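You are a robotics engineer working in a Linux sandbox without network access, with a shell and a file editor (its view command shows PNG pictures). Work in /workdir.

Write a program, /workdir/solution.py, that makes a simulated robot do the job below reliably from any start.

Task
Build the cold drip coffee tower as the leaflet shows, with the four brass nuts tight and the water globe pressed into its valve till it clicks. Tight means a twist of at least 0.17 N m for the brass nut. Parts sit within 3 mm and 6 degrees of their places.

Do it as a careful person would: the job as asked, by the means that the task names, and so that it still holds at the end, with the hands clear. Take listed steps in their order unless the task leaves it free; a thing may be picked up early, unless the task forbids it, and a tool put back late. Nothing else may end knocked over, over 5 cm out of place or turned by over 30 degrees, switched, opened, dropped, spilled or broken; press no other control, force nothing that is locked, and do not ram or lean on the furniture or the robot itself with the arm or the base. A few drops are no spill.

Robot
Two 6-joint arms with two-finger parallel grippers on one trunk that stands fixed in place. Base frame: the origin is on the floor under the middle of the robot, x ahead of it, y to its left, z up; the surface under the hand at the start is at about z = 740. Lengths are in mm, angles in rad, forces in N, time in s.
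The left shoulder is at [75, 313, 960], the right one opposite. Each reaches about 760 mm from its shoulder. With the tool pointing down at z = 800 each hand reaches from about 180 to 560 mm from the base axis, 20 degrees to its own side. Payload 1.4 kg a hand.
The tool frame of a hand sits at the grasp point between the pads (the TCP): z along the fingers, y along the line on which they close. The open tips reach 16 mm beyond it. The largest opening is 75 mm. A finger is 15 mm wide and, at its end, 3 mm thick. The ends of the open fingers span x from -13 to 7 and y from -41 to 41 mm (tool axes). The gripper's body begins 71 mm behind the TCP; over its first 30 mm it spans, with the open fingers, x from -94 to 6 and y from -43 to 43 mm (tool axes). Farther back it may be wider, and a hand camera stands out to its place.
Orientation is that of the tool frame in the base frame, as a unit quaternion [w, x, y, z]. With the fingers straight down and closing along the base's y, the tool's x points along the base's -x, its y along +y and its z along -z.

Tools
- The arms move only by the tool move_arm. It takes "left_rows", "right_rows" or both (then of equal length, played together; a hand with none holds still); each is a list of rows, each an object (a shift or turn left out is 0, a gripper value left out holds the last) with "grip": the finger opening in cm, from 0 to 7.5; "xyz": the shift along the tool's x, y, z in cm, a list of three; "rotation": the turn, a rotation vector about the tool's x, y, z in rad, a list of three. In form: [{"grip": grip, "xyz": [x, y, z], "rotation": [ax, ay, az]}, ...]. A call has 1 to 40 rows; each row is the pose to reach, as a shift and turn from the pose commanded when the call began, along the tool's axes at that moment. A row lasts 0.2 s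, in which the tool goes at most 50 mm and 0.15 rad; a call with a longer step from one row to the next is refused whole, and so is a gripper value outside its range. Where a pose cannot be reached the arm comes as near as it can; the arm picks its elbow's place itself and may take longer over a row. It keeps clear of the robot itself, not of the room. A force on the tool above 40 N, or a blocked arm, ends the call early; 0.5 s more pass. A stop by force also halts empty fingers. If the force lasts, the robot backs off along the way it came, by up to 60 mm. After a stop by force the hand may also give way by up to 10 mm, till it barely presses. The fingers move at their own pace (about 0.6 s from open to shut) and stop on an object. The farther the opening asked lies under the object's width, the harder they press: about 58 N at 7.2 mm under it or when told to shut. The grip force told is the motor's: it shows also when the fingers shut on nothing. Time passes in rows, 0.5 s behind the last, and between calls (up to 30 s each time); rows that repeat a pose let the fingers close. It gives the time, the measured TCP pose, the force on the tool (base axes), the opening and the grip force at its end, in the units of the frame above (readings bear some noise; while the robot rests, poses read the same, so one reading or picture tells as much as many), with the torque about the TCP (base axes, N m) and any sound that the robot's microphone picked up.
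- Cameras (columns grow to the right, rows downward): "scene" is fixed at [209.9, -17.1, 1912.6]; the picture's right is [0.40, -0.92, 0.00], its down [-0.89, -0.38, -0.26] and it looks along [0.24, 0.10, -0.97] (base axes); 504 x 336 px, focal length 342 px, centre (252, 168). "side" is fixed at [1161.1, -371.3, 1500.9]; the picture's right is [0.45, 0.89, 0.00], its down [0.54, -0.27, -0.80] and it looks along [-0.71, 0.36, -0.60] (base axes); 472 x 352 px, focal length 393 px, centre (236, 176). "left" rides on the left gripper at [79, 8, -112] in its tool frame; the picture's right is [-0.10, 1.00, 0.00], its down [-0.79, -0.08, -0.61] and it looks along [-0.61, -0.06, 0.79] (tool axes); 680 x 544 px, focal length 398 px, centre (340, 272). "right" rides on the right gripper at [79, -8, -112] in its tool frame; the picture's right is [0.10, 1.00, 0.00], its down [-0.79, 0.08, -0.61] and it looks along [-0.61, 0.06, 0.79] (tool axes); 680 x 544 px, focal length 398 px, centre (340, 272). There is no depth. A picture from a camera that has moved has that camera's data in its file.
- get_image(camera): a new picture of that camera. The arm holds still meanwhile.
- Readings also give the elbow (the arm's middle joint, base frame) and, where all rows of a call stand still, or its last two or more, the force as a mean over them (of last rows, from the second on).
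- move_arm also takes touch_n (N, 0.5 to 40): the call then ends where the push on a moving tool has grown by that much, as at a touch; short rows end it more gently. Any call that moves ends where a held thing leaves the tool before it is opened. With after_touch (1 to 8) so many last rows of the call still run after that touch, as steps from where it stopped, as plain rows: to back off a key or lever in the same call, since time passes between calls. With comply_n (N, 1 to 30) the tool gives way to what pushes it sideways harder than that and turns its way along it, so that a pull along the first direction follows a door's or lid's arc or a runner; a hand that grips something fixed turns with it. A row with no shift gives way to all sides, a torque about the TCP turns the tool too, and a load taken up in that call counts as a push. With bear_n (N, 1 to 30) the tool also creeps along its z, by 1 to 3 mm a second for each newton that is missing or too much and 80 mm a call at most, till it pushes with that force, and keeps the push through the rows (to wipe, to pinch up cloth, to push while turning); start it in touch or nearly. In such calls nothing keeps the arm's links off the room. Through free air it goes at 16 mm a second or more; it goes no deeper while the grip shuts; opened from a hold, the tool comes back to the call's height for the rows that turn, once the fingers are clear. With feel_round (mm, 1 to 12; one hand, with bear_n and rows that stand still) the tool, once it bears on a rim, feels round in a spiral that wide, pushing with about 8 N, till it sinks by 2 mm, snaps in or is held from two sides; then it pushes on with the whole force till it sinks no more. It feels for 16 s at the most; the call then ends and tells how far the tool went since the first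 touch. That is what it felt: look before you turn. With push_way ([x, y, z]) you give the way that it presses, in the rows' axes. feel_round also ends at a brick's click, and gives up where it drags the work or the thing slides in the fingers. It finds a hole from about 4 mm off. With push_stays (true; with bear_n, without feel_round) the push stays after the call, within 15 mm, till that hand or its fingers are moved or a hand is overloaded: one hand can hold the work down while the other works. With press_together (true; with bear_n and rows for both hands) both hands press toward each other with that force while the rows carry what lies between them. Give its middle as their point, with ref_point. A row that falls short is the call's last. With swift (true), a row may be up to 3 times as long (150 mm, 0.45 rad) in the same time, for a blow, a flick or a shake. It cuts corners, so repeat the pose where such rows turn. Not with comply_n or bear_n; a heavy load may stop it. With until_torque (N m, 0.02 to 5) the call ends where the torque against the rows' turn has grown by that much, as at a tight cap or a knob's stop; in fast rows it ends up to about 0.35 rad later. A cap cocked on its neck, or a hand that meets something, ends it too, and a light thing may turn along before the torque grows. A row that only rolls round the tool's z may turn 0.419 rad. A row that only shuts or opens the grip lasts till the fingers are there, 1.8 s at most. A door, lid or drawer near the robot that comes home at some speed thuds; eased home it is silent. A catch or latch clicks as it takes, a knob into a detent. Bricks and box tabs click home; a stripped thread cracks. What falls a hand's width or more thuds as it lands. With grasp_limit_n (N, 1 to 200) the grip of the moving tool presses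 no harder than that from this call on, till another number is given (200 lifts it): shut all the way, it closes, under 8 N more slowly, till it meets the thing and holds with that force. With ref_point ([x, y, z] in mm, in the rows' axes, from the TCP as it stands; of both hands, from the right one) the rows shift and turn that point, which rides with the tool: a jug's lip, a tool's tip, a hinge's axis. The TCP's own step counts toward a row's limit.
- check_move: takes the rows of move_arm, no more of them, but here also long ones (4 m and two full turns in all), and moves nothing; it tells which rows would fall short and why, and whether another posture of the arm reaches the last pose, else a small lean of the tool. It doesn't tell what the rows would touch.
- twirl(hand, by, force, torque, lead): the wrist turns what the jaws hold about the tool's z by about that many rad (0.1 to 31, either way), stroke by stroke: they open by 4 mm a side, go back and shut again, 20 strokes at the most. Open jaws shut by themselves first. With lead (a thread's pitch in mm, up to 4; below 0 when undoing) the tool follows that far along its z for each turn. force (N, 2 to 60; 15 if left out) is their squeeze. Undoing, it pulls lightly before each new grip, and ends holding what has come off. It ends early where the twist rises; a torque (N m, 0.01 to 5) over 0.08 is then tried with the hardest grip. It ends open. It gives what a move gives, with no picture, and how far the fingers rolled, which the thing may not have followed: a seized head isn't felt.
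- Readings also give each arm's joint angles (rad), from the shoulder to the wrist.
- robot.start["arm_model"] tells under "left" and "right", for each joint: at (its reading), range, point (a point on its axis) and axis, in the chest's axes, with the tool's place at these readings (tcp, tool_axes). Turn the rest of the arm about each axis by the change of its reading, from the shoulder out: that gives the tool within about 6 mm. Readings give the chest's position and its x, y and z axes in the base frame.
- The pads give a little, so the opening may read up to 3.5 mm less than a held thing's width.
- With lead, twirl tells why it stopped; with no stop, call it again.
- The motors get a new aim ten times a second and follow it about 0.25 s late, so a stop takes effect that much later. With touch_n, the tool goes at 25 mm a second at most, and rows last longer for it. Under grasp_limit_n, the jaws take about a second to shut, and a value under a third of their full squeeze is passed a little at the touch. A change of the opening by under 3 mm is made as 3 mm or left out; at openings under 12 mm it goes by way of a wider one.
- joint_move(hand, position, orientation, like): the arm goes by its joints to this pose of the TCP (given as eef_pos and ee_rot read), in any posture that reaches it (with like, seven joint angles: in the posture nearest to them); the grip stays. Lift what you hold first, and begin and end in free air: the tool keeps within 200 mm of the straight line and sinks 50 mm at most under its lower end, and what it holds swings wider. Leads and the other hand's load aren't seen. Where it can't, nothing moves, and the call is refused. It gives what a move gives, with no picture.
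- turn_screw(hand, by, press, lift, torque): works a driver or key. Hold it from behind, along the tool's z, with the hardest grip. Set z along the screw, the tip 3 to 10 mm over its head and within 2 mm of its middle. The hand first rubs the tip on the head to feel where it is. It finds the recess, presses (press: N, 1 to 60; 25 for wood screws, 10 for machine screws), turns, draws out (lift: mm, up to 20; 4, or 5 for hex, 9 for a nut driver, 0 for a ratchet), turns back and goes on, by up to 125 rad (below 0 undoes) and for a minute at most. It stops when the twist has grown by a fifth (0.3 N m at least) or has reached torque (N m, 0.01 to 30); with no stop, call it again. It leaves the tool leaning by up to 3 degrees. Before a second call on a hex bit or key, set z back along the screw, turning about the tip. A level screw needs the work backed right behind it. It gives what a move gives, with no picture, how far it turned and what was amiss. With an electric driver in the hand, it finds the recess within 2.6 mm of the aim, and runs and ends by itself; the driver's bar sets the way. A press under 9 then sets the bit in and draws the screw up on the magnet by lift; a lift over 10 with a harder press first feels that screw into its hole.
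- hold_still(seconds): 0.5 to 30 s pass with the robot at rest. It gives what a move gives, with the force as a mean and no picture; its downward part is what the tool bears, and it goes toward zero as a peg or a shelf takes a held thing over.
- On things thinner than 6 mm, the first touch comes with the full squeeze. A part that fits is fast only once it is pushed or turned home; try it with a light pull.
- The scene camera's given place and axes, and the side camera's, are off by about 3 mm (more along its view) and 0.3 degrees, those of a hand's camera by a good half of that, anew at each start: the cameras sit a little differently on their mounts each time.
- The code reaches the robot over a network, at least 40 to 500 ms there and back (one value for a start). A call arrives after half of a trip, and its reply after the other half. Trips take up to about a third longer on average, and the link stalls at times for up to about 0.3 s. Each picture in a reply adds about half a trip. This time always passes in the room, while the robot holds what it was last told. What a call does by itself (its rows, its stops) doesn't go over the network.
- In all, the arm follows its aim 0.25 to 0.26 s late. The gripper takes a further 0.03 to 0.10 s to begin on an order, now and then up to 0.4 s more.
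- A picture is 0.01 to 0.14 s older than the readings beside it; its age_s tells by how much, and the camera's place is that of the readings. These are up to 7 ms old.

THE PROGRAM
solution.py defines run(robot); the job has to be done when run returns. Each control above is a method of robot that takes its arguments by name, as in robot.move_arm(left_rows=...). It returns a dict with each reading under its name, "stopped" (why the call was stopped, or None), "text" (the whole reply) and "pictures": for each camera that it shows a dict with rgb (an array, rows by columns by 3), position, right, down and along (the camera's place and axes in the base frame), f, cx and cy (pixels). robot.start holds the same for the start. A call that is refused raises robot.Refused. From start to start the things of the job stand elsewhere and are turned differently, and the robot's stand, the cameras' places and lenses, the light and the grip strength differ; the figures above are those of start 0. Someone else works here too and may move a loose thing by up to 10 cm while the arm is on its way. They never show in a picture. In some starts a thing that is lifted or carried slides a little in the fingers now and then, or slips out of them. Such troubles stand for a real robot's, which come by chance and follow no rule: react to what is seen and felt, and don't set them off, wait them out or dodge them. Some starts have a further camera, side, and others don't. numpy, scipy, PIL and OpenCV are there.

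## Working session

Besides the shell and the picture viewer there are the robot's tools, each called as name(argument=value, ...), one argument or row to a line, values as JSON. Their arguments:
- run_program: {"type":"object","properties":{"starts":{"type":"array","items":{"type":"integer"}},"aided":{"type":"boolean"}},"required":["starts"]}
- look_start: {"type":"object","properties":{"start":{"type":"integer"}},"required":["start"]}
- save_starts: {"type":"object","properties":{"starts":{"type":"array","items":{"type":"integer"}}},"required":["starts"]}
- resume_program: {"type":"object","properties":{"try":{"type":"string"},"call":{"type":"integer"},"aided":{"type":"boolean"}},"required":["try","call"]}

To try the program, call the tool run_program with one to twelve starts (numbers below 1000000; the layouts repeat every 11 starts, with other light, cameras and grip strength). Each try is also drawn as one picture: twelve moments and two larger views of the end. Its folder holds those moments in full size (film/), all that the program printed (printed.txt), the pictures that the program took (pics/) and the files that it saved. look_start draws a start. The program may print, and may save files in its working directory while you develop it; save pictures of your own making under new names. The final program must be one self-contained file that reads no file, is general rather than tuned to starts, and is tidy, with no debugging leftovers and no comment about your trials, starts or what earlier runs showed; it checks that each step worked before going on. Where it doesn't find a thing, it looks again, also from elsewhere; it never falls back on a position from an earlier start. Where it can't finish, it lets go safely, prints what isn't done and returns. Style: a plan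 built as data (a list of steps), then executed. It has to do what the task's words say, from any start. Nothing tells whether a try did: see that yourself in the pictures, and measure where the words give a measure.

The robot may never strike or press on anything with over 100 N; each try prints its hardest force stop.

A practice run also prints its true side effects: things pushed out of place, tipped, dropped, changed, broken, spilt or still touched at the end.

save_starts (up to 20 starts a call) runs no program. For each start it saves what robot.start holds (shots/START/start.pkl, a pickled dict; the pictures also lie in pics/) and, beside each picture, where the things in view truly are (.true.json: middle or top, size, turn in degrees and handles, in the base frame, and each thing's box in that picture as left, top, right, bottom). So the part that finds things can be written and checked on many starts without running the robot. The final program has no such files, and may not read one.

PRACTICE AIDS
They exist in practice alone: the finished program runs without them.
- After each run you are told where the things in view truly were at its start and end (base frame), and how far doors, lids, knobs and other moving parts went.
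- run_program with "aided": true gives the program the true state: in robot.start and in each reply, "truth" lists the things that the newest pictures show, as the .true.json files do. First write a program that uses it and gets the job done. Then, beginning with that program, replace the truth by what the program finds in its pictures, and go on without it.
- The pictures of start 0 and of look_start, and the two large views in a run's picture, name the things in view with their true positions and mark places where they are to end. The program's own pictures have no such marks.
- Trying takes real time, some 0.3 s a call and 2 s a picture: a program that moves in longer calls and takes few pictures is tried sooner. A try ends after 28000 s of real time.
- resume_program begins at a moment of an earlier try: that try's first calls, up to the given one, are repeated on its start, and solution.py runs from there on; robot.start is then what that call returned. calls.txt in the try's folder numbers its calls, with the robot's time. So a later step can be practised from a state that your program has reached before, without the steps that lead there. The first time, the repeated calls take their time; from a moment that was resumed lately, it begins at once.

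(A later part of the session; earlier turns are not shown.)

```bash
cd /workdir; cat src/d_view.py src/e_world.py
```

```text
# ---------------------------------------------------------------------------------- pictures

class View:
    """One picture. Poses called X give a shape in the frame of the camera that took it."""

    def __init__(self, picture, earlier=None):
        self.rgb, self.f = picture["rgb"], picture["f"]
        axes_given = np.array([picture["right"], picture["down"], picture["along"]]).T
        self.place = pose(Rotation.from_matrix(axes_given).as_matrix(), picture["position"])
        self.centre = np.array([picture["cx"], picture["cy"]]) - 0.5
        self.size = np.array(self.rgb.shape[1::-1])
        self.image = cv2.GaussianBlur(16 * np.sqrt(self.rgb.astype(np.float32) + 8), (0, 0), 0.7)
        gx, gy = cv2.Sobel(self.image, -1, 1, 0) / 8, cv2.Sobel(self.image, -1, 0, 1) / 8
        xx, yy, xy = (gx * gx).sum(2), (gy * gy).sum(2), (gx * gy).sum(2)
        self.grain = np.dstack([xx - yy, 2 * xy]) / (xx + yy + 9)[..., None]
        self._blurred, self._tints = {}, {}
        self.cast = earlier.cast if earlier else self.table_tone() @ (0, 1, -1)

    def tone(self):
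        """The logarithms of brightness, red over green and blue over green."""
        tone = np.log(self.rgb.astype(np.float32) + 4)
        return np.dstack([tone.mean(2), tone[..., 0] - tone[..., 1], tone[..., 2] - tone[..., 1]])

    def table_tone(self):
        table = apply(inv(self.place), box(np.arange(330, 800, 10), np.arange(-550, 550, 10), (TABLE,)))
        table = self.project(table[(table[:, 2] > 20) & self.inside(self.project(table))])
        table = self.colours(table, self.tone) if len(table) else np.zeros((1, 3))
        return np.median(table[table[:, 1] <= np.percentile(table[:, 1], 40)], 0)

    def tint(self, warmth):
        """For each pixel, a weight that is 1 where something of at least this warmth of colour is right beside it, else 0.5."""
        if warmth not in self._tints:
            warmest = cv2.dilate(2 * np.log(self.image[..., 0] / self.image[..., 2]), np.ones((5, 5), np.uint8))
            self._tints[warmth] = np.clip((warmest - float(self.cast) - warmth) / 0.15 + 0.5, 0.5, 1)
        return self._tints[warmth]

    def project(self, points):
        return points[..., :2] / np.maximum(points[..., 2:], 1) * self.f + self.centre

    def inside(self, pixels, border=3):
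        return ((pixels > border) & (pixels < self.size - 1 - border)).all(-1)

    def visible(self, shape, X, screens=()):
        """The shape's edge samples that are in sight. Screens are solids with their poses."""
        eye = inv(X)[:3, 3]
        edges = shape.edges
        first, second = (np.sum(unit(eye - edges[:, :3]) * edges[:, k:k + 3], 1) for k in (6, 9))
        faced = np.maximum(first, second) >= 0.12 * np.linalg.norm(edges[:, 6:9], axis=1)
        edges = edges[(first * second < 0) | (edges[:, 12] > 0) & faced]
        points = apply(X, edges[:, :3])
        keep = (points[:, 2] > 20) & self.inside(self.project(points))
        edges, points = edges[keep], points[keep]
        for solid, Y in [(solid, X) for solid in shape.solids if solid.opaque] + list(screens):
            rays, middle = unit(points), apply(Y, solid.middle)
            near = middle @ middle - (rays @ middle) ** 2 < solid.radius ** 2
            if near.any():
                back = inv(Y)
                near[near] = solid.hides(back[:3, 3], apply(back, points[near]))
                edges, points = edges[~near], points[~near]
        return edges

    def trace(self, edges, X):
        """The pixels of edge samples and the directions across them."""
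        points = apply(X, edges[:, :3])
        pixels = self.project(points)
        along = self.project(points + 0.1 * edges[:, 3:6] @ X[:3, :3].T) - pixels
        return pixels, unit(along[:, ::-1] * (1, -1))

    def slopes(self, points, directions, X):
        """How far the shape's points move along these picture directions with a shift and turn of X."""
        P = apply(X, points)
        G = (np.c_[directions, -np.sum(directions * P[:, :2], 1) / P[:, 2]] * self.f / P[:, 2:]) @ X[:3, :3]
        return np.c_[G, np.cross(points, G)]

    def scan(self, edges, X, reach, blur, warmth):
        """How well the edges suit the picture at every shift within reach."""
        if (reach, blur, warmth) not in self._blurred:
            grain = cv2.GaussianBlur(self.grain * self.tint(warmth)[..., None], (0, 0), blur) * blur ** 0.5
            self._blurred[reach, blur, warmth] = [np.pad(grain[..., k], reach) for k in (0, 1)]
        straight, slant = self._blurred[reach, blur, warmth]
        total = np.zeros((2 * reach + 1, 2 * reach + 1), np.float32)
        pixels, across = self.trace(edges, X)
        for (u, v), (a, b), weight in zip(np.round(pixels).astype(int), across.tolist(), votes(edges).tolist()):
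            window = np.s_[v:v + 2 * reach + 1, u:u + 2 * reach + 1]
            total += straight[window] * (weight * (a * a - b * b)) + slant[window] * (weight * 2 * a * b)
        return total

    def colours(self, pixels, image=None):
        pixels = np.atleast_2d(pixels).astype(np.float32)
        grid = pixels if pixels.ndim == 3 else pixels[None]
        out = cv2.remap(self.image if image is None else image, grid[..., 0], grid[..., 1], cv2.INTER_LINEAR,
                        borderMode=cv2.BORDER_REPLICATE)
        return out if pixels.ndim == 3 else out[0]

    def match(self, pixels, across, reach, warmth):
        """For each sample, the way to the likeliest edge across it, and that edge's strength (0 to 1)."""
        steps = np.arange(-reach - 1, reach + 1.1, 0.5)
        line = pixels[:, None] + across[:, None] * steps[:, None]
        along = (across[:, ::-1] * (1, -1))[:, None]
        profile = sum(self.colours(line + k * along) for k in (-1.2, 0, 1.2)) / 3
        slope = np.linalg.norm(profile[:, 2:] - profile[:, :-2], axis=2)
        before, here, after, steps = slope[:, :-2], slope[:, 1:-1], slope[:, 2:], steps[2:-2]
        tint = self.colours(line[:, 2:-2], self.tint(warmth))
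        merit = np.where((here >= before) & (here > after), tint * here / (here + 6), 0) * np.exp(-0.8 * (steps / reach) ** 2)
        best = np.arange(len(pixels)), merit.argmax(1)
        before, here, after = before[best], here[best], after[best]
        way = steps[best[1]] + 0.25 * (before - after) / np.minimum(before - 2 * here + after, -1e-6)
        found = merit[best] > 0
        return np.where(found, way, 0), np.where(found, tint[best] * here ** 2 / (here ** 2 + 9), 0)

    def refine(self, shape, X, expected, spread, screens, reaches):
        """Fits X to the edges, held back by the covariance of the expected pose."""
        prior = np.linalg.inv(spread)
        for reach in reaches:
            edges = self.visible(shape, X, screens)
            if len(edges) < MIN_SAMPLES:
                return None
            pixels, across = self.trace(edges, X)
            way, strength = self.match(pixels, across, reach, shape.warmth)
            found = pixels + across * way[:, None]
            for _ in range(4):
                miss = np.sum((found - self.project(apply(X, edges[:, :3]))) * across, 1)
                J = self.slopes(edges[:, :3], across, X)
                weight = strength / (1 + (miss / (0.35 * reach)) ** 2) ** 2
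                info, pull = J.T @ (J * weight[:, None]), J.T @ (weight * miss)
                step = np.linalg.solve(info + prior, pull - prior @ log(inv(expected) @ X))
                X = X @ exp(step)
        offset = log(inv(expected) @ X)
        return Fit(X, votes(edges) @ (strength * np.exp(-miss ** 2)), edges[:, :3], info,
                   pull + info @ (offset - step), prior @ offset, offset @ prior @ offset)

    def search(self, shape, expected, spread, screens):
        """The best fit of a shape around its expected pose, as far out as the covariance allows."""
        edges = self.visible(shape, expected, screens)
        seen = edges if len(edges) >= MIN_SAMPLES else shape.edges
        middle, root = seen[:, :3].mean(0), np.linalg.cholesky(spread)
        if apply(expected, middle)[2] < 20:
            return None
        G = self.slopes(np.array([middle, middle]), np.eye(2), expected)
        across = self.trace(seen, expected)[1]
        warp = np.sqrt(np.mean(np.sum(((self.slopes(seen[:, :3], across, expected) - across @ G) @ root) ** 2, 1)))
        shift = G @ spread @ G.T + 0.25 * np.eye(2)
        drift = np.sqrt(np.linalg.eigvalsh(shift)[1])
        reach, blur = int(np.clip(3.5 * drift + 2, 5, 30)), 1.0 if warp < 1.5 else 2.0
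        grid = np.stack(np.meshgrid(*[np.arange(-reach, reach + 1)] * 2), -1)
        gain = spread @ G.T @ np.linalg.inv(shift)
        rng, starts = np.random.default_rng(0), []
        for k in range(int(np.clip(2 * warp ** 2 + (drift / 5) ** 2, 1, 160))):
            x = root @ rng.normal(size=6) * min(k, 1)
            X = expected @ exp(x)
            sample = self.visible(shape, X, screens)
            if len(sample) < max(MIN_SAMPLES, 0.4 * len(edges)):
                continue
            shifts = grid + G @ x
            merit = self.scan(sample[::len(sample) // 200 + 1], X, reach, blur, shape.warmth)
            merit = merit - 0.004 * np.sum(shifts @ np.linalg.inv(shift) * shifts, -1)
            way = grid[np.unravel_index(merit.argmax(), merit.shape)]
            slope = self.slopes(np.array([middle, middle]), np.eye(2), X)
            starts.append((merit.max(), X @ exp(gain @ np.linalg.solve(slope @ gain, way))))
        starts = [X for _, X in sorted(starts, key=lambda start: -start[0])[:4]]
        fits = [self.refine(shape, X, expected, spread, screens, (6, 4, 3, 2, 2) if warp > 1 else (3, 2, 2))
                for X in starts]
        return max(filter(None, fits), key=lambda fit: fit.score - 0.004 * fit.surprise, default=None)

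    def likeness(self, colour, camera, points):
        """How much the picture looks like a colour at these points in the room."""
        mean, sigma = COLOURS[colour]
        likeness = 1 / (1 + (np.sum(((self.tone - self.table_tone() - mean) / sigma) ** 2, 2) / 7) ** 2)
        points = apply(inv(camera), points)
        pixels = self.project(points)
        return self.colours(pixels, likeness.astype(np.float32)) * (self.inside(pixels) & (points[..., 2] > 20))

    def colour_map(self, colour, camera, xs, ys, z):
        return self.likeness(colour, camera, box(xs, ys, [z]).reshape(len(xs), len(ys), 3))

    def table_edge(self, camera):
        """The x of the table's near edge."""
        xs = np.arange(150, 550, 2.0)
        green = self.colour_map("table", camera, xs, np.arange(-200, 200, 5.0), TABLE).mean(1)
        return xs[np.argmin(np.cumsum(green - 0.35))]

    def sweep(self, shape, camera, middle, reach, level=TABLE, cell=2.5):
        """Places on a level, within reach of the middle, at which a shape's colours show: merits and poses."""
        paints = [(colour, points) for colour, points in shape.paints if colour != "table" or level == TABLE]
        rim = int(max(np.linalg.norm(points[:, :2], axis=1).max() for _, points in paints) / cell) + 2
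        xs, ys = (m + cell * np.arange(-int(r / cell) - rim, int(r / cell) + rim + 1) for m, r in zip(middle, reach))
        layers = [self.colour_map(colour, camera, xs, ys, level + points[0, 2]) for colour, points in paints]
        n, m = len(xs) - 2 * rim, len(ys) - 2 * rim
        best, turns = np.zeros((n, m)), np.zeros((n, m))
        for yaw in np.arange(72 if shape.period else 1) * np.pi / 36:
            merit = 1.0
            for layer, (_, points) in zip(layers, paints):
                cells = np.round((points @ rz(yaw).T)[:, :2] / cell).astype(int) + rim
                merit = merit * sum(layer[i:i + n, j:j + m] for i, j in cells) / len(cells)
            turns[merit > best] = yaw
            best = np.maximum(best, merit)
        best = best ** (1 / len(layers))
        peaks = np.argwhere((best == cv2.dilate(best, np.ones((11, 11)))) & (best > (0.6 if level == TABLE else 0.72)))
        return [(best[i, j], at(xs[i + rim], ys[j + rim], level, turns[i, j])) for i, j in peaks]


MIN_SAMPLES = 14


def votes(edges):
    """The samples' shares in a score. Edges of each direction count alike, so long ones can't outvote a part's ends."""
    group = np.abs(edges[:, 3:6]).argmax(1)
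    weights = 1 / (np.bincount(group)[group] + 12)
    return weights / weights.sum()


@dataclass
class Fit:
    """A shape found in a picture.

    Score is the share of its edges that matched, and points are their samples. Info and pull are what
    they tell, in information form. Tug and surprise measure the way from the expected pose by its spread.
    """
    X: np.ndarray
    score: float
    points: np.ndarray
    info: np.ndarray
    pull: np.ndarray
    tug: np.ndarray
    surprise: float
# -------------------------------------------------------------------- what is where: the filter

class Belief:
    """An error-state Kalman filter over everything whose pose is uncertain."""

    def __init__(self):
        self.P, self.members = np.zeros((0, 0)), []

    def enrol(self, member, sigma):
        n = len(self.P)
        self.P = np.pad(self.P, (0, len(sigma)))
        self.members.append(member)
        span = slice(n, n + len(sigma))
        self.loosen(span, np.diag(sigma))
        return span

    def forget(self, span):
        self.P[span, :] = self.P[:, span] = 0

    def loosen(self, span, root):
        self.P[span, span] += root @ root.T

    def update(self, H, info, pull, floor):
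        """Takes in a measurement of H x given in information form; floor is its least covariance."""
        spread = H @ self.P @ H.T + floor
        gain = self.P @ H.T @ np.linalg.inv(np.eye(len(H)) + info @ spread)
        change = gain @ pull
        self.P = self.P - gain @ info @ H @ self.P
        self.P = (self.P + self.P.T) / 2
        for member in self.members:
            member.correct(change[member.span])


class Body:
    """A rigid thing, posed in the frame of what carries it (None: the room)."""

    def __init__(self, belief, name, shape, carrier, T, sigma):
        self.belief, self.name, self.shape, self.carrier, self.T = belief, name, shape, carrier, T
        self.span = belief.enrol(self, sigma)

    def pose(self):
        return self.carrier.pose() @ self.T if self.carrier else self.T

    def jacobian(self):
        H = self.carrier.jacobian() if self.carrier else np.zeros((6, len(self.belief.P)))
        H[:, self.span] += adjoint(self.pose())
        return H

    def correct(self, change):
        self.T = self.T @ exp(change)

    def put(self, carrier, T, sigma, frame=None):
        """Hands the body to a carrier, with a fresh spread."""
        self.carrier, self.T = carrier, T
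        self.belief.forget(self.span)
        self.loosen(sigma, frame)

    def loosen(self, sigma, frame=None):
        """Adds doubt along the room's axes, or along those of a frame that is given in the body's own."""
        frame = pose(self.pose()[:3, :3].T, 0) if frame is None else frame
        self.belief.loosen(self.span, adjoint(frame) * sigma)

    def turn_about(self, W):
        """Takes another pose in the room that looks the same."""
        change, P = inv(self.pose()) @ W, self.belief.P
        self.T, A = self.T @ change, adjoint(inv(change))
        P[self.span, :] = A @ P[self.span, :]
        P[:, self.span] = P[:, self.span] @ A.T


class Part(Body):
    """A thing on the table. It keeps the grips that were tried on it, where it was taken from and where it is bound."""

    def __init__(self, belief, name, carrier, T, sigma):
        super().__init__(belief, name, KINDS[name].shape, carrier, T, sigma)
        self.kind, self.fitted, self.doubted, self.tried = KINDS[name], False, False, []
        self.home = self.bound = carrier, T

    def points(self):
        return apply(self.pose(), self.shape.skin())

    def middle(self):
        points = self.points()
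        return (points.min(0) + points.max(0)) / 2

    def root(self):
        """The lowest part of the stack that this one is in."""
        return self.carrier.root() if isinstance(self.carrier, Part) else self

    def missed(self):
        """Puts the part's place in doubt, and returns the trouble to raise."""
        self.doubted = self.root().doubted = True
        return Trouble(f"the {self.name} is not where it should be")


class ArmModel:
    """Where an arm truly is for its readings: joint offsets, play, sag, and the seat of its shoulder."""

    OFFSET = np.array([0.015, 0.015, 0.02, 0.06, 0.04, 0.025])
    PLAY = np.array([0.0015, 0.0015, 0.002, 0.003, 0.003, 0.004])
    SAG = np.array([0.0, 0.006, 0.008, 0.012, 0.012, 0.0])
    SEAT = np.array([14.0, 10.0, 8.0, 0.006, 0.006, 0.001])

    def __init__(self, belief, side):
        self.belief, self.side, self.errors = belief, side, np.zeros(24)
        self.span = belief.enrol(self, np.r_[self.OFFSET, self.PLAY, self.SAG, self.SEAT])
        self.q = None

    def correct(self, change):
        self.errors += change

    def moved_to(self, q):
        """New readings; what was learnt about the play fades with the way that the joints have gone."""
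        if self.q is not None:
            keep = np.exp(-np.abs(q - self.q) / 0.25 - np.linalg.norm(q - self.q) / 0.8)
            play, P = slice(self.span.start + 6, self.span.start + 12), self.belief.P
            self.errors[6:12] *= keep
            P[play, :] *= keep[:, None]
            P[:, play] *= keep
            self.belief.loosen(play, np.diag(self.PLAY * np.sqrt(1 - keep ** 2)))
        self.q = q

    def levers(self, q):
        """The lever of the hand's weight about each joint, in units of 300 mm."""
        F = frames(self.side, q)
        hand, (x, y, _) = apply(F[6], -0.5 * HAND), axes(self.side, F).T
        dx, dy, _ = np.array([hand - T[:3, 3] for T in F[:6]]).T
        return (y * dx - x * dy) / 300

    def joint_errors(self, q):
        return self.errors[:6] + self.errors[6:12] + self.errors[12:18] * self.levers(q)

    def seat(self):
        T = pose(np.eye(3), shoulder(self.side))
        return T @ exp(self.errors[18:]) @ inv(T)

    def frames(self, q=None):
        q = self.q if q is None else q
        seat = self.seat()
        return [seat @ T for T in frames(self.side, q + self.joint_errors(q))]

    def pose(self, q=None):
        return self.frames(q)[-1]

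    def jacobian(self):
        S = adjoint(self.seat()) @ screws(self.side, self.q + self.joint_errors(self.q))
        H = np.zeros((6, len(self.belief.P)))
        H[:, self.span] = np.c_[S, S, S * self.levers(self.q), adjoint(self.seat() @ pose(np.eye(3), shoulder(self.side)))]
        return H

    def solve(self, T):
        """The readings at which the tool is truly at T, and the room that is left there."""
        q, room = inverse(self.side, inv(self.seat()) @ T)
        reading = q - self.joint_errors(q)
        return reading, min(room, inverse(self.side, forward(self.side, reading))[1])

# dbg{

def report(*what):
    pass


def note(*what):
    pass
# }dbg
```

```bash
cd /workdir; cat src/f_arm.py src/g_room.py
```

```text
# ---------------------------------------------------------------------------------- the arms

def clearances(points, obstacles):
    """For each row of points, a lower bound of its distance from the obstacles, up to 60 mm."""
    size = min(points.shape[1], 24)
    groups = points[:, np.minimum(np.arange(-(-points.shape[1] // size) * size), points.shape[1] - 1)].reshape(-1, size, 3)
    middles = groups.mean(1)
    spans = np.linalg.norm(groups - middles[:, None], axis=2).max(1)
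    balls = np.array([np.r_[apply(T, solid.middle), solid.radius] for solid, T in obstacles]).reshape(-1, 4)
    near = cdist(balls[:, :3], middles) < balls[:, 3:] + spans + 60
    least = np.full(len(groups), 60.0)
    for k in np.flatnonzero(near.any(1)):
        solid, back, which = obstacles[k][0], inv(obstacles[k][1]), np.flatnonzero(near[k])
        which = which[solid.distance(apply(back, middles[which])) < spans[which] + least[which]]
        least[which] = np.minimum(least[which], solid.distance(apply(back, groups[which])).min(1))
    return least.reshape(len(points), -1).min(1)


def solids(pieces):
    return [(solid, T) for shape, T in pieces for solid in shape.solids]


def between(A, B, share):
    return pose(A[:3, :3] @ exp(share * log(inv(A) @ B))[:3, :3], A[:3, 3] + share * (B[:3, 3] - A[:3, 3]))


class Arm:
    """Moves one arm. Poses are true ones; joint vectors are readings, which lie off the command under load."""

    FRICTION = np.array([4.4, 12.0, 9.0, 8.0, 6.8, 6.8]) / 1000
    STIFFNESS = np.array([80.0, 80, 80, 10, 10, 10]) * 1000
    LEVER = np.array([450.0, 450, 400, 300, 220, 150])
    MARGIN, CRUISE = 28.0, TABLE + 120

    def __init__(self, world, side):
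        self.world, self.side, self.model = world, side, ArmModel(world.belief, side)
        self.camera = Body(world.belief, side, None, self.model, mount(side), [1.2] * 3 + [0.003] * 3)
        self.fingers, self.palm, self.wrist = {s: finger_shape(s) for s in (1, -1)}, palm_shape(side), wrist_shape()
        self.links = link_shape((0, 0, 0), (0, 0, UPPER_ARM)), link_shape((-30, 0, 0), FOREARM)
        self.held, self.command, self.in_step, self.parked, self.bias = None, None, False, False, np.zeros(6)

    def read(self, reply):
        q = np.delete(reply[self.side + "_joint angles"], 2)
        tcp, S = forward(self.side, q)[:3, 3], screws(self.side, q)
        J = S[:3] + np.cross(S[3:].T, tcp).T
        self.model.moved_to(q + J.T @ np.linalg.solve(J @ J.T + 1e5 * np.eye(3), reply[self.side + "_eef_pos"] - tcp))
        self.opening, self.force = reply[self.side + "_gripper_width"], np.array(reply[self.side + "_ft_force"])
        self.torque = np.array(reply[self.side + "_torque"])

    @property
    def q(self):
        return self.model.q

    def pose(self):
        return self.model.pose()

    def pieces(self, q=None, opening=None):
        """The shapes of the arm, from the shoulder out, with their poses."""
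        F, half = self.model.frames(q), (self.opening if opening is None else opening) / 2
        return [(self.links[0], F[1]), (self.links[1], F[2]), (self.wrist, F[3]), (self.palm, F[6])] + \
               [(finger, F[6] @ at(0, s * half, 0)) for s, finger in self.fingers.items()]

    def clearance(self, qs, obstacles, opening=None, load=None, which=np.s_[1:]):
        """How far pieces of the arm and its load (a shape and its pose in the tool frame) stay from the obstacles."""
        rows = []
        for q in qs:
            pieces = self.pieces(q, opening)
            pieces = pieces[which] + ([(load[0], pieces[3][1] @ load[1])] if load else [])
            rows.append(np.vstack([apply(T, shape.skin()) for shape, T in pieces]))
        return clearances(np.array(rows), obstacles)

    def length(self, steps):
        """About how far the hand goes with these changes of the joints."""
        return np.linalg.norm(steps * self.LEVER, axis=-1)

    def detours(self, ends, spread, rng):
        """Random postures over and beside the way between two, the nearest first. A load stays over the table."""
        tools = [forward(self.side, q) for q in ends]
        near, far = self.world.edge + 35 if self.held else 200, max(T[0, 3] for T in tools) + 30
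        wide = max(480, *(abs(T[1, 3]) for T in tools)) + 1
        poses = [shifted(T, spread * (rng.uniform(0, 240) * UP - rng.uniform(0, 160) * unit(T[:3, 2] * (1, 1, 0))))
                 for T in tools * 8]
        for share in np.clip(rng.uniform(-0.3, 1.3, 50), 0, 1):
            T = forward(self.side, ends[0] + (ends[1] - ends[0]) * share)
            T = shifted(T, spread * rng.uniform((-200, -130, -30), (40, 130, 240)))
            poses.append(T @ exp(spread * np.r_[0, 0, 0, 0, rng.uniform(-0.5, 0.3), 0]))
        solutions = [inverse(self.side, T) for T in poses if near < T[0, 3] < far and abs(T[1, 3]) < wide]
        return sorted((q for q, room in solutions if room > 0.06), key=lambda q: self.length(q - ends).sum())

    def over(self, q, obstacles, load):
        """The posture straight over a low one from which the hand can pass over loose things, if there is room for it."""
        T = self.model.pose(q)
        above, room = self.model.solve(shifted(T, (self.CRUISE - T[2, 3]) * UP))
        gaps = self.clearance(np.linspace(q, above, 5), obstacles, load=load)
        return above if T[2, 3] < self.CRUISE - 15 and room > 0.04 and gaps.min() > min(gaps[0] - 3, self.MARGIN) else q

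    def route(self, goal, rounds):
        """Waypoints from here to the goal that keep clear of everything; None if none are found."""
        obstacles, load = self.world.obstacles(self), self.held and (self.held.shape, self.held.T)
        ends = np.array([self.over(q, obstacles, load) for q in (self.q, goal)])
        slack = self.clearance(ends, obstacles, load=load) - 3

        def clear(a, b):
            qs = np.linspace(a, b, int(self.length(b - a) / 18) + 4)
            away = self.length(qs[:, None] - ends)
            needed = np.minimum((slack + 0.1 * np.maximum(away - 100, 0.3 * away)).min(1), self.MARGIN)
            return all((self.clearance(qs[k::4], obstacles, load=load) >= needed[k::4]).all() for k in (2, 0, 1, 3))

        def shortened(way):
            skip = next((k for k in range(len(way) - 1, 1, -1) if clear(way[0], way[k])), 1)
            return way if len(way) < 3 else way[:1] + shortened(way[skip:])

        if clear(*ends):
            return [self.q, *ends, goal]
        trees, rng = ([[ends[0]]], [[ends[1]]]), np.random.default_rng(0)
        for spread in (0.4, 0.7, 1, 1, 1.3, 1.6)[:rounds]:
            for q in self.detours(ends, spread, rng):
                if self.clearance([q], obstacles, load=load)[0] > self.MARGIN:
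                    nearest = [sorted(tree, key=lambda way: self.length(way[-1] - q))[:2] for tree in trees]
                    ways = [next((way + [q] for way in near if clear(way[-1], q)), None) for near in nearest]
                    if all(ways):
                        return [self.q, *shortened(ways[0] + ways[1][-2::-1]), goal]
                    for tree, way in zip(trees, ways):
                        tree += [way] if way else []
        return None

    def send(self, commands, grip=None, **options):
        """Plays joint commands as rows, one for each (more where a step is too long), with one opening or one each."""
        steps, last, pace = [], self.command, 3 if options.get("swift") else 1
        for q, opening in zip(commands, np.broadcast_to(grip, len(commands))):
            step = log(inv(forward(self.side, last)) @ forward(self.side, q))
            n = int(max(np.linalg.norm(step[:3]) / 44, np.linalg.norm(step[3:]) / 0.135) / pace) + 1
            steps += [(k, opening) for k in np.linspace(last, q, n + 1)[1:]]
            last = q
        for first in range(0, len(steps), 40):
            back, rows = inv(forward(self.side, self.command)), []
            for self.command, opening in steps[first:first + 40]:
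                x = log(back @ forward(self.side, self.command))
                rows.append({"xyz": (x[:3] / 10).tolist(), "rotation": x[3:].tolist()})
                if opening is not None:
                    rows[-1]["grip"] = float(np.clip(opening, 0, 75)) / 10
            reply = self.world.call("move_arm", **{self.side + "_rows": rows}, **options)
            if reply["stopped"] or "out of reach" in reply["text"]:
                note("STOP", self.side, reply["stopped"], self.opening, self.force, reply.get("heard"))
                self.command, self.in_step = self.q, False
                break
        if self.held and self.opening < self.held.kind.width - 6:
            part, self.held = self.held, None
            part.put(None, at(*part.middle()[:2], TABLE, yaw_of(part.pose())), ON_TABLE)
            part.doubted = True
            raise Trouble(f"the {part.name} slipped from the fingers")
        return reply

    def synchronise(self):
        """After a stop the robot's own command is unknown; this sets it to where the arm stands."""
        if not self.in_step:
            self.command, T = self.q, forward(self.side, self.q)
            with contextlib.suppress(self.world.robot.Refused):
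                self.world.call("joint_move", hand=self.side, position=T[:3, 3].tolist(), like=np.insert(self.q, 2, 0).tolist(),
                                orientation=np.roll(Rotation.from_matrix(T[:3, :3]).as_quat(), 1).tolist())
            self.in_step = True

    def holding(self, q, push=(0, 0, 0), twist=0.0):
        """The command that holds the joints at q, with the load, while the load or the fingertips push and twist."""
        point, weight = (self.held.T[:3, 3], self.held.kind.weight) if self.held else (TIPS, 0)
        return q + self.bias + self.give(q, point, weight * UP + push, twist)

    def give(self, q, point, force, twist=0.0):
        """How far the joints lag when a point of the tool exerts a force and a twist about the vertical."""
        true = q + self.model.joint_errors(q)
        moment = np.cross(apply(forward(self.side, true), point), force) + twist * UP
        return screws(self.side, true).T @ np.r_[force, moment] / self.STIFFNESS

    def leading(self, start, qs, push=(0, 0, 0), twist=0.0):
        """Commands that lead the joints through these readings, going beyond them by what the friction takes."""
        trail, commands = start, []
        for q in qs:
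            trail = np.clip(trail, q - 0.002, q + 0.002)
            commands.append(self.holding(q, push, twist) + self.FRICTION * (q - trail) / 0.002)
        return commands + commands[-1:]

    def follow(self, qs, push=(0, 0, 0), **options):
        start = self.q
        reply = self.send(self.leading(start, qs, push), **options)
        if not np.any(push) and not reply["stopped"]:
            self.bias += 0.2 * np.clip(qs[-1] - self.q, -0.01, 0.01) * (np.abs(qs[-1] - start) > 0.02)
        return reply

    def shake(self, T, push=(0, 0, 0), twist=0.0):
        """Rocks the joints, less and less, so that their friction lets them come to rest at a pose."""
        command, rock = self.holding(self.reach(T), push, twist), self.FRICTION * (1, 1, -1, -1, -1, 1)
        self.send([command] + [command + rock * size * (-1) ** k for k, size in enumerate(np.linspace(2.1, 1, 8))] + [command])

    def settle(self, T, point, within=0.7):
        """Brings a point of the tool to its place in free air as exactly as the joints allow."""
        for _ in range(3):
            self.shake(T)
            miss = apply(self.pose(), point) - apply(T, point)
            if np.linalg.norm(miss * (1, 1, 0.4)) < within:
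                return
            self.bias += 0.6 * np.clip(self.reach(T) - self.q, -0.02, 0.02)

    def reach(self, T):
        q, room = self.model.solve(T)
        if room < 0.02:
            raise Trouble(f"a place is beyond the {self.side} arm")
        return q

    def travel(self, T, **options):
        """Goes to a pose through free air; the other arm makes way if it has to."""
        goal, other, way = self.reach(T), self.world.other(self), None
        if not other.parked and self.clearance([goal], solids(other.pieces()))[0] > 50:
            way = self.route(goal, 2)
        if way is None:
            other.park()
        self.ride(way or self.route(goal, 6), **options)

    def park(self):
        """Takes an empty hand to the side, out of the other arm's way and out of the scene camera's view."""
        if not (self.parked or self.held):
            s = SIDE[self.side]
            self.ride(self.route(self.reach(hand_pose((215, -s * 500, 1020), -s * 0.9, 0.35)), 6))
            self.parked = True

    def ride(self, way, **options):
        if way is None:
            raise Trouble(f"no clear way for the {self.side} arm")
        self.synchronise()
        self.parked, qs = False, []
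        for a, b in zip(way, way[1:]):
            n = int(self.length(b - a) / 45) + 3 * bool(np.any(a != b))
            qs += [a + (b - a) * (1 - np.cos(np.pi * k / n)) / 2 for k in range(1, n + 1)]
        if self.follow(qs, **options)["stopped"]:
            raise Trouble(f"the {self.side} arm was stopped on its way")

    def line(self, *poses, step=12.0, **options):
        """Moves the tool along straight lines, by so many mm a row."""
        qs, A = [], self.pose()
        for B in poses:
            x = log(inv(A) @ B)
            n = int(max(np.linalg.norm(x[:3]), 150 * np.linalg.norm(x[3:])) / step) + 1
            qs += [self.reach(between(A, B, k / n)) for k in range(1, n + 1)]
            A = B
        return self.follow(qs, **options)

    def rise(self, height, **options):
        self.synchronise()
        return self.line(shifted(self.pose(), height * UP), **options)

    def back_off(self):
        """After a mishap, renews the hold on a load, or else frees the fingers from whatever they are at."""
        if self.held:
            self.grip(0)
        elif self.clearance([self.q], self.world.obstacles(self), which=np.s_[4:])[0] < 12:
            self.grip(self.opening + 12)
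            self.rise(25, step=6)

    def grip(self, opening):
        """Moves the fingers while the joints are at ease."""
        self.synchronise()
        return self.send([self.holding(self.q)] * 3, grip=opening)


# ---------------------------------------------------------------------------------- the room

# Spreads of a shift and a turn.
ON_TABLE = np.array([9, 9, 0.15, 0.001, 0.001, 0.06])
FALLEN = np.array([9, 9, 0.7, 0.02, 0.02, 0.22])
LEANING = np.array([9, 9, 7, 0.1, 0.1, 0.06])
NUDGED = np.array([0.7, 0.7, 0, 0, 0, 0.005])
SEATED = np.array([0.5, 0.5, 0.4, 0.004, 0.004, 0.01])
ASKEW = np.array([3, 3, 5, 0.05, 0.05, 0.05])
IN_RACK = np.array([0.5, 0.5, 0.2, 0.006, 0.006, 0.02])
IN_HAND = np.array([0.8, 0.4, 0.8, 0.008, 0.02, 0.008])
SLID = np.array([0.8, 0.8, 1.6, 0.022, 0.022, 0.008])
FLOOR = np.diag(np.square([0.12, 0.12, 0.12, 0.001, 0.001, 0.001]))


class World:
    """The robot, its cameras and the things on the table."""

    def __init__(self, robot):
        self.robot, self.belief, self.parts, self.mishaps = robot, Belief(), [], 0
        self.arms = {side: Arm(self, side) for side in SIDE}
        self.views = {name: View(picture) for name, picture in robot.start["pictures"].items()}
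        self.cameras = {name: self.arms[name].camera if name in SIDE else
                        Body(self.belief, name, None, None, view.place, [3, 3, 5] + [0.005] * 3)
                        for name, view in self.views.items()}
        self.table = Solid(box((-200, 1500), (-1200, 1200), (TABLE - 300, TABLE)))
        self.furniture = [self.table, Solid(box((-100, 115), (-420, 420), (TABLE, 1010)))]
        self.edge = None
        for arm in self.arms.values():
            arm.read(robot.start)

    def call(self, name, **arguments):
        reply = getattr(self.robot, name)(**arguments)
        for arm in self.arms.values() if "left_eef_pos" in reply else ():
            arm.read(reply)
        return reply

    def add(self, name, carrier, T, sigma):
        self.parts.append(Part(self.belief, name, carrier, T, sigma))
        return self.parts[-1]

    def all(self, *names):
        return [part for part in self.parts if part.name in names]

    def other(self, arm):
        return next(other for other in self.arms.values() if other is not arm)

    def loaded_arm(self):
        return next((arm for arm in self.arms.values() if arm.held), None)

    def park(self):
        for arm in sorted(self.arms.values(), key=lambda arm: -arm.pose()[2, 3]):
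            arm.park()

    def obstacles(self, arm=None, but=()):
        """Solids with their poses; with an arm, those that it could hit, the other arm among them."""
        pieces = [(part.shape, part.pose()) for part in self.parts if part not in but and not (arm and part is arm.held)]
        pieces += self.other(arm).pieces() if arm else []
        return [(solid, np.eye(4)) for solid in self.furniture if solid not in but] + solids(pieces)

    def screens(self, camera, part, arms=None):
        """What may hide a part from a camera at this pose; arms, if given, are their pieces."""
        pieces = [(other.shape, other.pose()) for other in self.parts if other is not part]
        pieces += arms or [piece for arm in self.arms.values() for piece in arm.pieces()]
        back = inv(camera)
        middle = apply(back, part.middle())
        size = np.linalg.norm(part.points() - part.middle(), axis=1).max() + 40
        screens = [(solid, back @ T) for solid, T in solids(pieces) if solid.opaque]
        points = np.array([apply(T, solid.middle) for solid, T in screens])
        shares = np.clip(points @ middle / (middle @ middle), 0, 1)
        apart = np.linalg.norm(points - np.outer(shares, middle), axis=1) - shares * size
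        return [screen for screen, gap in zip(screens, apart) if gap < screen[0].radius]

    def in_sight(self, name, part, camera=None, arms=None):
        """The points along a part's edges that a camera should see."""
        camera = self.cameras[name].pose() if camera is None else camera
        edges = self.views[name].visible(part.shape, inv(camera) @ part.pose(), self.screens(camera, part, arms))
        return apply(part.pose(), edges[:, :3])

    def picture(self, name):
        self.views[name] = View(self.call("get_image", camera=name)["pictures"][name], self.views[name])

    def seek(self, name, part, least):
        """Looks for a part in a camera's last picture. Returns the fit, if it scores enough, and how it depends on the filter's state."""
        camera, W = self.cameras[name], part.pose()
        H = adjoint(inv(W)) @ (part.jacobian() - camera.jacobian())
        screens = self.screens(camera.pose(), part)
        fit = self.views[name].search(part.shape, inv(camera.pose()) @ W, H @ self.belief.P @ H.T + FLOOR, screens)
        report(self.views[name], camera, part, fit, screens)
        return (fit if fit and fit.score >= least and fit.surprise < 40 else None), H

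    def scores(self, names, part):
        return [fit.score if fit else 0.0 for fit, _ in (self.seek(name, part, 0) for name in names)]

    def observe(self, name, part, least=0.0):
        """Looks for a part in a camera's last picture and lets the filter learn from it. Returns whether it was found."""
        fit, H = self.seek(name, part, max(least, part.kind.least))
        if not fit:
            return False
        ray = fit.points.mean(0) - inv(fit.X)[:3, 3]
        size = np.sqrt(np.linalg.eigvalsh(np.cov(fit.points.T))[1] + 1)
        depth = np.r_[ray * np.linalg.norm(ray) / self.views[name].f * 0.15 / size, 0, 0, 0]
        share = min(1.0, 60 / len(fit.points))
        self.belief.update(H, fit.info * share, fit.pull * share, FLOOR + np.outer(depth, depth))
        return True

    def make_out(self, names, part):
        """Observes a part if the first of these cameras, or all of them together, show it well enough. Returns whether they do."""
        scores = self.scores(names, part)
        return max(scores[0], np.mean(scores)) >= part.kind.least and any([self.observe(name, part) for name in names])

    def look(self, name, *wanted, but=None):
        """Takes a picture, gets its bearings from the large things in it, and returns the parts that it found."""
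        self.picture(name)
        marks = [part for part in self.parts if part.kind.landmark and part not in (*wanted, but)
                 and not part.root().doubted and not part.doubted and not isinstance(part.carrier, ArmModel)]
        marks = sorted(((len(self.in_sight(name, part)), part) for part in marks), key=lambda mark: -mark[0])
        return [part for count, part in marks[:5] if count > 60 and self.observe(name, part, 0.52)] + \
               [part for part in wanted if self.observe(name, part)]

    def likeliest(self, name, part, guesses, least):
        """Tries rival guesses at a part's place on a camera's last picture, and returns them bettered, the best first.

        A guess is its score so far, a carrier, a pose on it, and that pose's spread.
        """
        before, tried = (part.carrier, part.T, self.belief.P.copy()), []
        for score, carrier, T, sigma in guesses:
            part.put(carrier, T, sigma)
            fit = self.seek(name, part, least)[0]
            if fit:
                score, T = score + fit.score - 0.004 * fit.surprise, T @ exp(self.belief.P[part.span, part.span] @ fit.tug)
            tried.append((score, carrier, T, sigma))
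        part.carrier, part.T, self.belief.P = before
        return sorted(tried, key=lambda guess: -guess[0])
```

```bash
cd /workdir; cat src/h_find.py src/j_base.py src/z_plan.py
```

```text
# ---------------------------------------------------------------------------- finding things

LOOSE = ["base", "pillar rack", "glass rack", "shelf", "shelf", "carafe", "lid", "filter", "nut", "nut", "nut", "nut"]
RACKS = {"pillar rack": [(name, (x, y, 19)) for name, y in (("dark pillar", -25), ("pale pillar", 25)) for x in SLOTS],
         "glass rack": [("cup", (-85, 0, 40)), ("valve", (-5, 0, 40)), ("globe", (80, 0, 40))]}


def apart(a, b):
    """The level distance between two points."""
    return np.linalg.norm(a[:2] - b[:2])


def worth(world, arm, q, groups, point, radius):
    """How well a hand's camera sees each of these groups of parts around a point, with the joints at q."""
    camera, arms = arm.model.pose(q) @ arm.camera.T, world.other(arm).pieces() + arm.pieces(q)
    seen = [sum(np.sum(cdist([point], world.in_sight(arm.side, part, camera, arms)) < radius) for part in group)
            for group in groups]
    return np.prod(np.add(seen, 1.0) ** (1 / max(len(seen), 1))) / max(np.linalg.norm(camera[:3, 3] - point), 200)


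def face(world, arm, groups, point, radius=200, avoid=(), anew=False):
    """Brings a hand's camera to where it sees groups of parts around a point well. Returns whether there is such a place."""
    obstacles, lens = world.obstacles(arm) + list(avoid), world.views[arm.side]
    radial = np.arctan2(*(point - shoulder(arm.side))[1::-1])
    rng, choices = np.random.default_rng(world.mishaps), []
    for k in range(1200):
        T = hand_pose((0, 0, 0), radial + rng.uniform(-0.9, 0.9), rng.uniform(0, 1.3))
        ray = unit(np.r_[(rng.uniform((140, 70), (540, 200)) - lens.centre) / lens.f, 1])
        T = shifted(T, point - apply(T @ arm.camera.T, ray * rng.uniform(220, 400)))
        q, room = arm.model.solve(T)
        if room > 0.15 and T[0, 3] > 200 and arm.length(q - arm.q) > 120 * anew and arm.clearance([q], obstacles)[0] > 52:
            choices.append((worth(world, arm, q, groups, point, radius) / (1 + np.linalg.norm(q - arm.q) / 6), k, T))
            if len(choices) == 25:
                break
    stay = not anew and arm.clearance([arm.q], obstacles)[0] > 35
    if choices and not (stay and worth(world, arm, arm.q, groups, point, radius) > 0.8 * max(choices)[0]):
        arm.travel(max(choices)[2])
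    return bool(choices)


def nearest_arm(world, point):
    """The nearer arm of those that are free."""
    return min(world.arms.values(), key=lambda arm: (arm.held is not None, apart(point, shoulder(arm.side))))


def lookouts(world, near):
    """Takes pictures of the table, from above and then with the hands around a place, and yields each camera's name."""
    world.park()
    for name in sorted(set(world.cameras) - set(SIDE)):
        world.picture(name)
        yield name
    for spot in sorted(box((380, 580), (-420, -140, 140, 420), (TABLE,)), key=lambda spot: apart(spot, near)):
        arm = nearest_arm(world, spot)
        if face(world, arm, [], spot, anew=True):
            world.look(arm.side)
            yield arm.side


def candidates(world, camera, shape, but=(), tops=()):
    """Places on the table, or on these tops, where a shape's colours show and no known thing is: the best first."""
    view, eye = world.views[camera], world.cameras[camera].pose()
    found = view.sweep(shape, eye, (570, 0), (310, 580))
    for top in tops:
        slab, W = top.shape.solids[0], top.pose()
        found += [(merit, T) for merit, T in view.sweep(shape, eye, W[:2, 3], (125, 125), apply(W, slab.hull.points)[:, 2].max())
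                  if slab.distance(apply(inv(W), T[:3, 3] - 3 * UP)) < 0]
    taken = world.obstacles(but=[*but, *world.furniture])
    return [T for _, T in sorted(found, key=lambda place: -place[0]) if clearances(apply(T, [[8 * UP]]), taken)[0] > 5]


def rests(part, T):
    """Guesses at how a part lies at a place: in one of its rests, or else leaning on something."""
    shape, guesses = part.shape, []
    for lean in part.kind.rests:
        tipped = 0 < lean < np.pi
        for yaw in np.arange(0, 2 * np.pi, np.pi if shape.period else np.pi / 4) if tipped else [0]:
            guesses.append((-0.12 * (lean > 0), None, T @ at(0, 0, 0, yaw) @ shape.lying(lean), FALLEN if tipped else ON_TABLE))
    return guesses + [(-0.25, None, shifted(T, 8 * UP), LEANING) for _, _, T, _ in guesses[:2] if shape.period]


def places(world, part):
    """Goes looking for a missed part, and yields rival guesses for each place where it may be."""
    last, middle, stack = part.pose(), part.middle(), [other for other in world.parts if other.root() is part]
    tops = world.all("shelf", "base", *RACKS) if part.name == "nut" else []
    for carrier, T in [(part.carrier, part.T)] if part.carrier else [part.home, part.bound]:
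        if carrier and apart((carrier.pose() @ T)[:3, 3], middle) < 30:
            yield [(0, carrier, T, ASKEW)]
    for count, camera in enumerate(lookouts(world, middle)):
        found = candidates(world, camera, part.shape, [part, *stack], tops) if part.shape.paints else []
        for T in sorted(found[:6], key=lambda T: apart(T[:3, 3], middle))[:3]:
            turn = yaw_of(inv(last) @ T)
            yield rests(part, T @ at(0, 0, 0, wrap(turn, part.shape.period) - turn) if stack[1:] else T)
        if count == 0 and not part.carrier:
            yield [(0, None, last, ON_TABLE)] + rests(part, at(*middle[:2], TABLE, yaw_of(last)))


def confirm(world, part, guesses):
    """Looks at a place from two sides and takes the best of the guesses at how a part is there. Returns whether it holds."""
    part.put(*guesses[0][1:])
    arm = nearest_arm(world, part.middle())
    for anew in (False, True):
        if face(world, arm, [[part]], part.middle(), anew=anew):
            world.look(arm.side)
            guesses = world.likeliest(arm.side, part, guesses, part.kind.least)[:8]
            part.put(*guesses[0][1:])
    note("confirm", part.name, part.middle(), np.degrees(lean_of(part.pose())), [round(float(g[0]), 2) for g in guesses[:4]])
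    others = world.obstacles(but=[*world.furniture, *(other for other in world.parts if other.root() is part.root())])
    part.doubted = guesses[0][0] < 1.6 * part.kind.least or clearances(np.array([[part.middle()]]), others)[0] < 0
    if not part.doubted:
        world.observe(arm.side, part)
    return not part.doubted


def refind(world, part):
    last = part.carrier, part.T, ASKEW if part.carrier else ON_TABLE
    for guesses in places(world, part):
        if confirm(world, part, guesses):
            part.fitted &= part.carrier is last[0]
            return
        part.put(*last)
    raise Trouble(f"the {part.name} is nowhere to be seen")


def glance(world):
    """Makes sure, from above, that the table is not bare where a loose thing should stand."""
    world.picture("scene")
    for part in world.parts:
        if part.carrier is None and part.name not in RACKS and part.shape.paints and lean_of(part.pose()) < 0.2:
            points = apply(part.pose(), part.shape.paints[0][1])
            if world.views["scene"].likeness("table", world.cameras["scene"].pose(), points).mean() > 0.3:
                raise part.missed()


def take_stock(world):
    """Follows up the things that are missed, or that the scene camera shows to have been moved on the table."""
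    for arm in world.arms.values():
        arm.back_off()
    world.park()
    world.picture("scene")
    for part in world.parts:
        if part.carrier is None and part.kind.holds and part.shape.paints:
            found = candidates(world, "scene", part.shape, [part])
            part.doubted |= 18 < min((apart(T[:3, 3], part.middle()) for T in found), default=0) < 130
    for part in world.parts:
        if part.doubted:
            refind(world, part)


def survey(world):
    """Finds everything on the table."""
    unknown = Solid(box((280, 1000), (-600, 600), (TABLE, TABLE + 175)))
    world.furniture[2:] = [unknown]
    missing = list((Counter(LOOSE) - Counter(part.name for part in world.parts)).elements())
    for camera in lookouts(world, SITE):
        for name in list(missing):
            for T in candidates(world, camera, KINDS[name].shape)[:1]:
                part = world.add(name, None, T, ON_TABLE)
                for rider, spot in RACKS.get(name, ()):
                    world.add(rider, part, at(*spot), IN_RACK)
                world.observe(camera, part)
                part.loosen(ON_TABLE * (0.7 if name in RACKS else 0.2))
                missing.remove(name)
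        if not missing:
            break
    else:
        raise Trouble(f"a {missing[0]} is nowhere to be seen")
    world.edge = world.views["scene"].table_edge(world.cameras["scene"].pose())
    behind = max(shelf.points()[:, 0].max() for shelf in world.all("shelf")) + 15
    leaflet = np.vstack([box((behind, 1100), (80, 600), (TABLE,)), box((behind + 90, 1100), (80, 600), (1050,))])
    world.furniture[2:] = [Solid(leaflet)]


def calibrate(world):
    """Lets each hand learn its errors from a few views, and checks from close by what those have not shown well."""
    seen = []
    for side, names in (("left", ("base", "pillar rack", "shelf")), ("right", ("base", "glass rack", "lid"))):
        arm = world.arms[side]
        for name in names:
            mark = world.all(name)[0]
            face(world, arm, [[mark]], mark.middle())
            small = [part for part in world.parts if not part.kind.landmark and len(world.in_sight(side, part)) > 30]
            seen += world.look(side, *small)
            mark.doubted |= mark not in seen
    for part in world.all("shelf", "carafe", "filter", "lid"):
        if seen.count(part) < 2:
            confirm(world, part, [(0, None, part.pose(), ON_TABLE)])
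    take_stock(world)


# ------------------------------------------------------------- bringing the base within reach

SITE, SITE_YAW = np.array([412.0, 0.0, TABLE]), -1.05
GYRATION = 75.0


def facing(base):
    """The base's pose with its long axis to the robot's right, as the leaflet has it."""
    return base.pose() @ at(0, 0, 0, np.pi * (base.pose()[1, 0] > 0))


def towed(T, pin, end):
    """The poses that the base goes through when a point of it is pulled straight to a place."""
    poses, way = [T], end - apply(T, pin)
    n = int(np.linalg.norm(way) / 12) + 1
    for _ in range(n):
        x, y, _ = T[:3, :3] @ pin
        R = rz((x * way[1] - y * way[0]) / n / (GYRATION ** 2 + pin @ pin)) @ T[:3, :3]
        T = pose(R, apply(T, pin) + way / n - R @ pin)
        poses.append(T)
    return poses


def pinches(corner):
    """Tool poses in the base's frame with one fingertip in a corner hole and the other on a side next to it."""
    x, y, _ = corner
    for tilt, heading in itertools.product(np.radians((30, 37, 44, 51)), np.arange(4) * np.pi / 2):
        wall = (x, np.sign(y) * 56.3) if abs(np.cos(heading)) > 0.5 else (np.sign(x) * 81.3, y)
        tip = at(*wall, 22.6 - 5.5 * np.sin(2 * tilt), heading) @ at(-5.5 * np.cos(2 * tilt), 0, 0)
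        yield tip @ hand_pose((0, 0, 0), 0, tilt) @ at(-7, 0, -16)


def choose_pinch(world, corner, track, obstacles):
    """The cost, arm and tool pose that suit a tow best."""
    best = np.inf, None, None
    for arm, grip in itertools.product(world.arms.values(), pinches(corner)):
        cost = 0.0
        for T in (track[0], track[-1], track[len(track) // 2]):
            cost += strain(arm, T @ grip, 30, 19, obstacles, best[0] - cost) if cost < best[0] else np.inf
        best = (cost, arm, grip) if cost < best[0] else best
    return best


def plan_tow(world, base):
    """Up to two pulls, each a corner and the base's track, that bring the base nearest to the site. Nuts are ignored."""
    start, skin = facing(base), base.shape.skin()[::3]
    plans = [[]]
    for offset, (first, second) in itertools.product(box(range(0, 120, 14), range(-56, 70, 14), (0,)), itertools.permutations(CORNERS[1::2])):
        site = at(*SITE + offset, SITE_YAW)
        whole = towed(start, first, apply(site, first))
        plans.append([(first, whole)])
        plans += [[(first, whole[:k + 1]), (second, towed(whole[k], second, apply(site, second)))] for k in range(2, len(whole), 3)]

    def cost(plan):
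        end = plan[-1][1][-1] if plan else start
        return np.linalg.norm(end[:3, 3] - SITE) / 12 + abs(yaw_of(end) - SITE_YAW) / 0.2 + 2 * len(plan)

    obstacles = world.obstacles(but=[base, *world.all("nut")])
    things = world.obstacles(but=[base, world.table, *world.all("nut")])
    for plan in sorted(plans, key=cost):
        points = np.array([apply(T, skin) for T in [start] + [T for _, track in plan for T in track]])
        room = clearances(points, things)
        free = points[-1, :, 0].min() > world.edge - 15 and room[-1] > 18 and room.min() > min(room[0] - 4, 8)
        if not plan or (free and all(choose_pinch(world, *pull, obstacles)[0] < np.inf for pull in plan)):
            return plan


def tow(world, base, corner, track):
    """Takes the base by the wall of a corner hole and pulls it, letting it swing in behind."""
    cost, arm, grip = choose_pinch(world, corner, track, world.obstacles(but=[base]))
    if cost == np.inf:
        raise Trouble("the base is out of reach")
    note("drag", arm.side, cost, np.degrees(np.arccos(-grip[2, 2])), grip[:3, 3], track[-1][:2, 3], np.degrees(yaw_of(track[-1])))
    pin = apply(grip, (7, 0, 16)) * (1, 1, 0)
    end = apply(track[-1], pin)
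    arm.travel(shifted(facing(base) @ grip, 35 * UP), grip=18.5)
    base.loosen(NUDGED)
    if base not in world.look(arm.side, base):
        raise base.missed()
    arm.line(shifted(facing(base) @ grip, 11 * UP), step=5)
    world.look(arm.side, base)
    arm.settle(shifted(facing(base) @ grip, 11 * UP), TIPS, 1.0)
    arm.line(facing(base) @ grip, step=2.5)
    arm.shake(facing(base) @ grip, -3 * UP)
    arm.send([arm.command] * 3, grip=0)
    note("pinch", arm.opening, (arm.pose() - facing(base) @ grip)[:3, 3])
    force, held, left = 5.0, 8 < arm.opening < 14, [np.inf] * 3
    for _ in range(len(track) + 3):
        way = end - apply(facing(base), pin)
        left.append(np.linalg.norm(way))
        if not held or left[-1] < 7 or left[-1] > left[-4] - 5:
            break
        poses, in_hand = [T @ grip for T in towed(facing(base), pin, end)[1:3]], inv(arm.pose()) @ base.pose()
        arm.line(*poses, step=5, push=force * unit(way) - 3 * UP)
        lag = poses[-1][:3, 3] - arm.pose()[:3, 3]
        force, held = np.clip(force + 0.2 * lag @ unit(way), 2, 14), arm.opening > 8
        if held:
            T = arm.pose() @ in_hand
            base.put(None, at(*T[:2, 3], TABLE, yaw_of(T)), [3, 3, 0.15, 0.001, 0.001, 0.05])
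            held = base in world.look(arm.side, base) and (arm.pose() - base.pose() @ grip)[2, 3] < 7
            note("slip", force, arm.opening, (arm.pose() - facing(base) @ grip)[:3, 3], facing(base)[:2, 3], np.degrees(yaw_of(facing(base))))
    arm.grip(18.5)
    arm.rise(35, step=6)
    base.loosen(4 * NUDGED)
    if base not in world.look(arm.side, base):
        raise base.missed()
    note("base at", base.pose()[:3, 3], np.degrees(yaw_of(facing(base))))


def bring_base(world):
    """Pulls the base to where the hands can reach the top of the tower."""
    base, arm = world.all("base")[0], world.loaded_arm()
    if arm:
        put_down(world, arm, *arm.held.home)
        take_stock(world)
    for _ in range(6):
        plan, start = plan_tow(world, base), base.middle()
        if not plan:
            break
        lane = solids((base.shape, T) for _, track in plan for T in track)
        for nut in sorted(world.all("nut"), key=lambda nut: nut.middle()[0]):
            if clearances(np.array([[nut.middle()]]), lane)[0] < 35:
                set_aside(world, nut, lane=lane)
        glance(world)
        tow(world, base, *plan[0])
        if apart(base.middle(), start) < 8 and apart(base.middle(), SITE) < 45:
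            break
    base.turn_about(facing(base))
    return base


# ---------------------------------------------------------------------------------- the plan
# A step is a label and a skill; for a part, also its kind, the label of what it sits on, and its seat there.

PLAN = [
    ("survey", survey),
    ("calibration", calibrate),
    ("base", bring_base),
    ("carafe", fit, "carafe", "base", at(0, 0, 24)),
    *[(f"dark pillar {k + 1}", fit, "dark pillar", "base", at(*CORNERS[k] + 24 * UP)) for k in (0, 2, 1, 3)],
    ("lower shelf", fit, "shelf", "base", at(0, 0, 144)),
    ("cup", fit, "cup", "lower shelf", at(0, 0, 12)),
    ("filter", fit, "filter", "cup", at(0, 0, 4)),
    *[(f"pale pillar {k}", fit, "pale pillar", f"dark pillar {k}", at(0, 0, 132)) for k in (1, 3, 2, 4)],
    ("upper shelf", fit, "shelf", "base", at(0, 0, 266)),
    *[(f"nut {k}", screw, "nut", f"pale pillar {k}", at(0, 0, 122)) for k in (1, 2, 3, 4)],
    ("valve", fit, "valve", "upper shelf", at(0, 0, 12)),
    ("globe", fit, "globe", "valve", at(0, 0, 26.5)),
    ("lid", fit, "lid", "globe", at(0, 0, 76.5)),
    ("hands clear", World.park),
]
ATTEMPTS = 8


def carry_out(world, done, label, skill, name=None, support=None, seat=None):
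    """Does a step; after a mishap it takes stock and tries again. Returns whether the step is done."""
    for attempt in range(ATTEMPTS):
        try:
            if "survey" in done:
                check = take_stock if attempt else glance
                check(world)
            done[label] = skill(world, name, done[support], seat) if name else skill(world)
            keep(label, world, done)
            return True
        except (Trouble, world.robot.Refused, ValueError) as trouble:
            print(f"{label}: {trouble}")
            world.mishaps += 1
            mishap(world)
    return False


def let_go(world):
    """Puts down what is held and takes the hands away."""
    for arm in world.arms.values():
        with contextlib.suppress(Trouble, world.robot.Refused):
            if arm.held:
                put_down(world, arm, *arm.held.home)
        with contextlib.suppress(Trouble, world.robot.Refused):
            arm.park()


def run(robot):
    world, done = World(robot), {}
    if all(carry_out(world, done, *step) for step in PLAN):
        print("The tower is built.")
    else:
        let_go(world)
        print("Not done:", ", ".join(label for label, *_ in PLAN if label not in done))
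```

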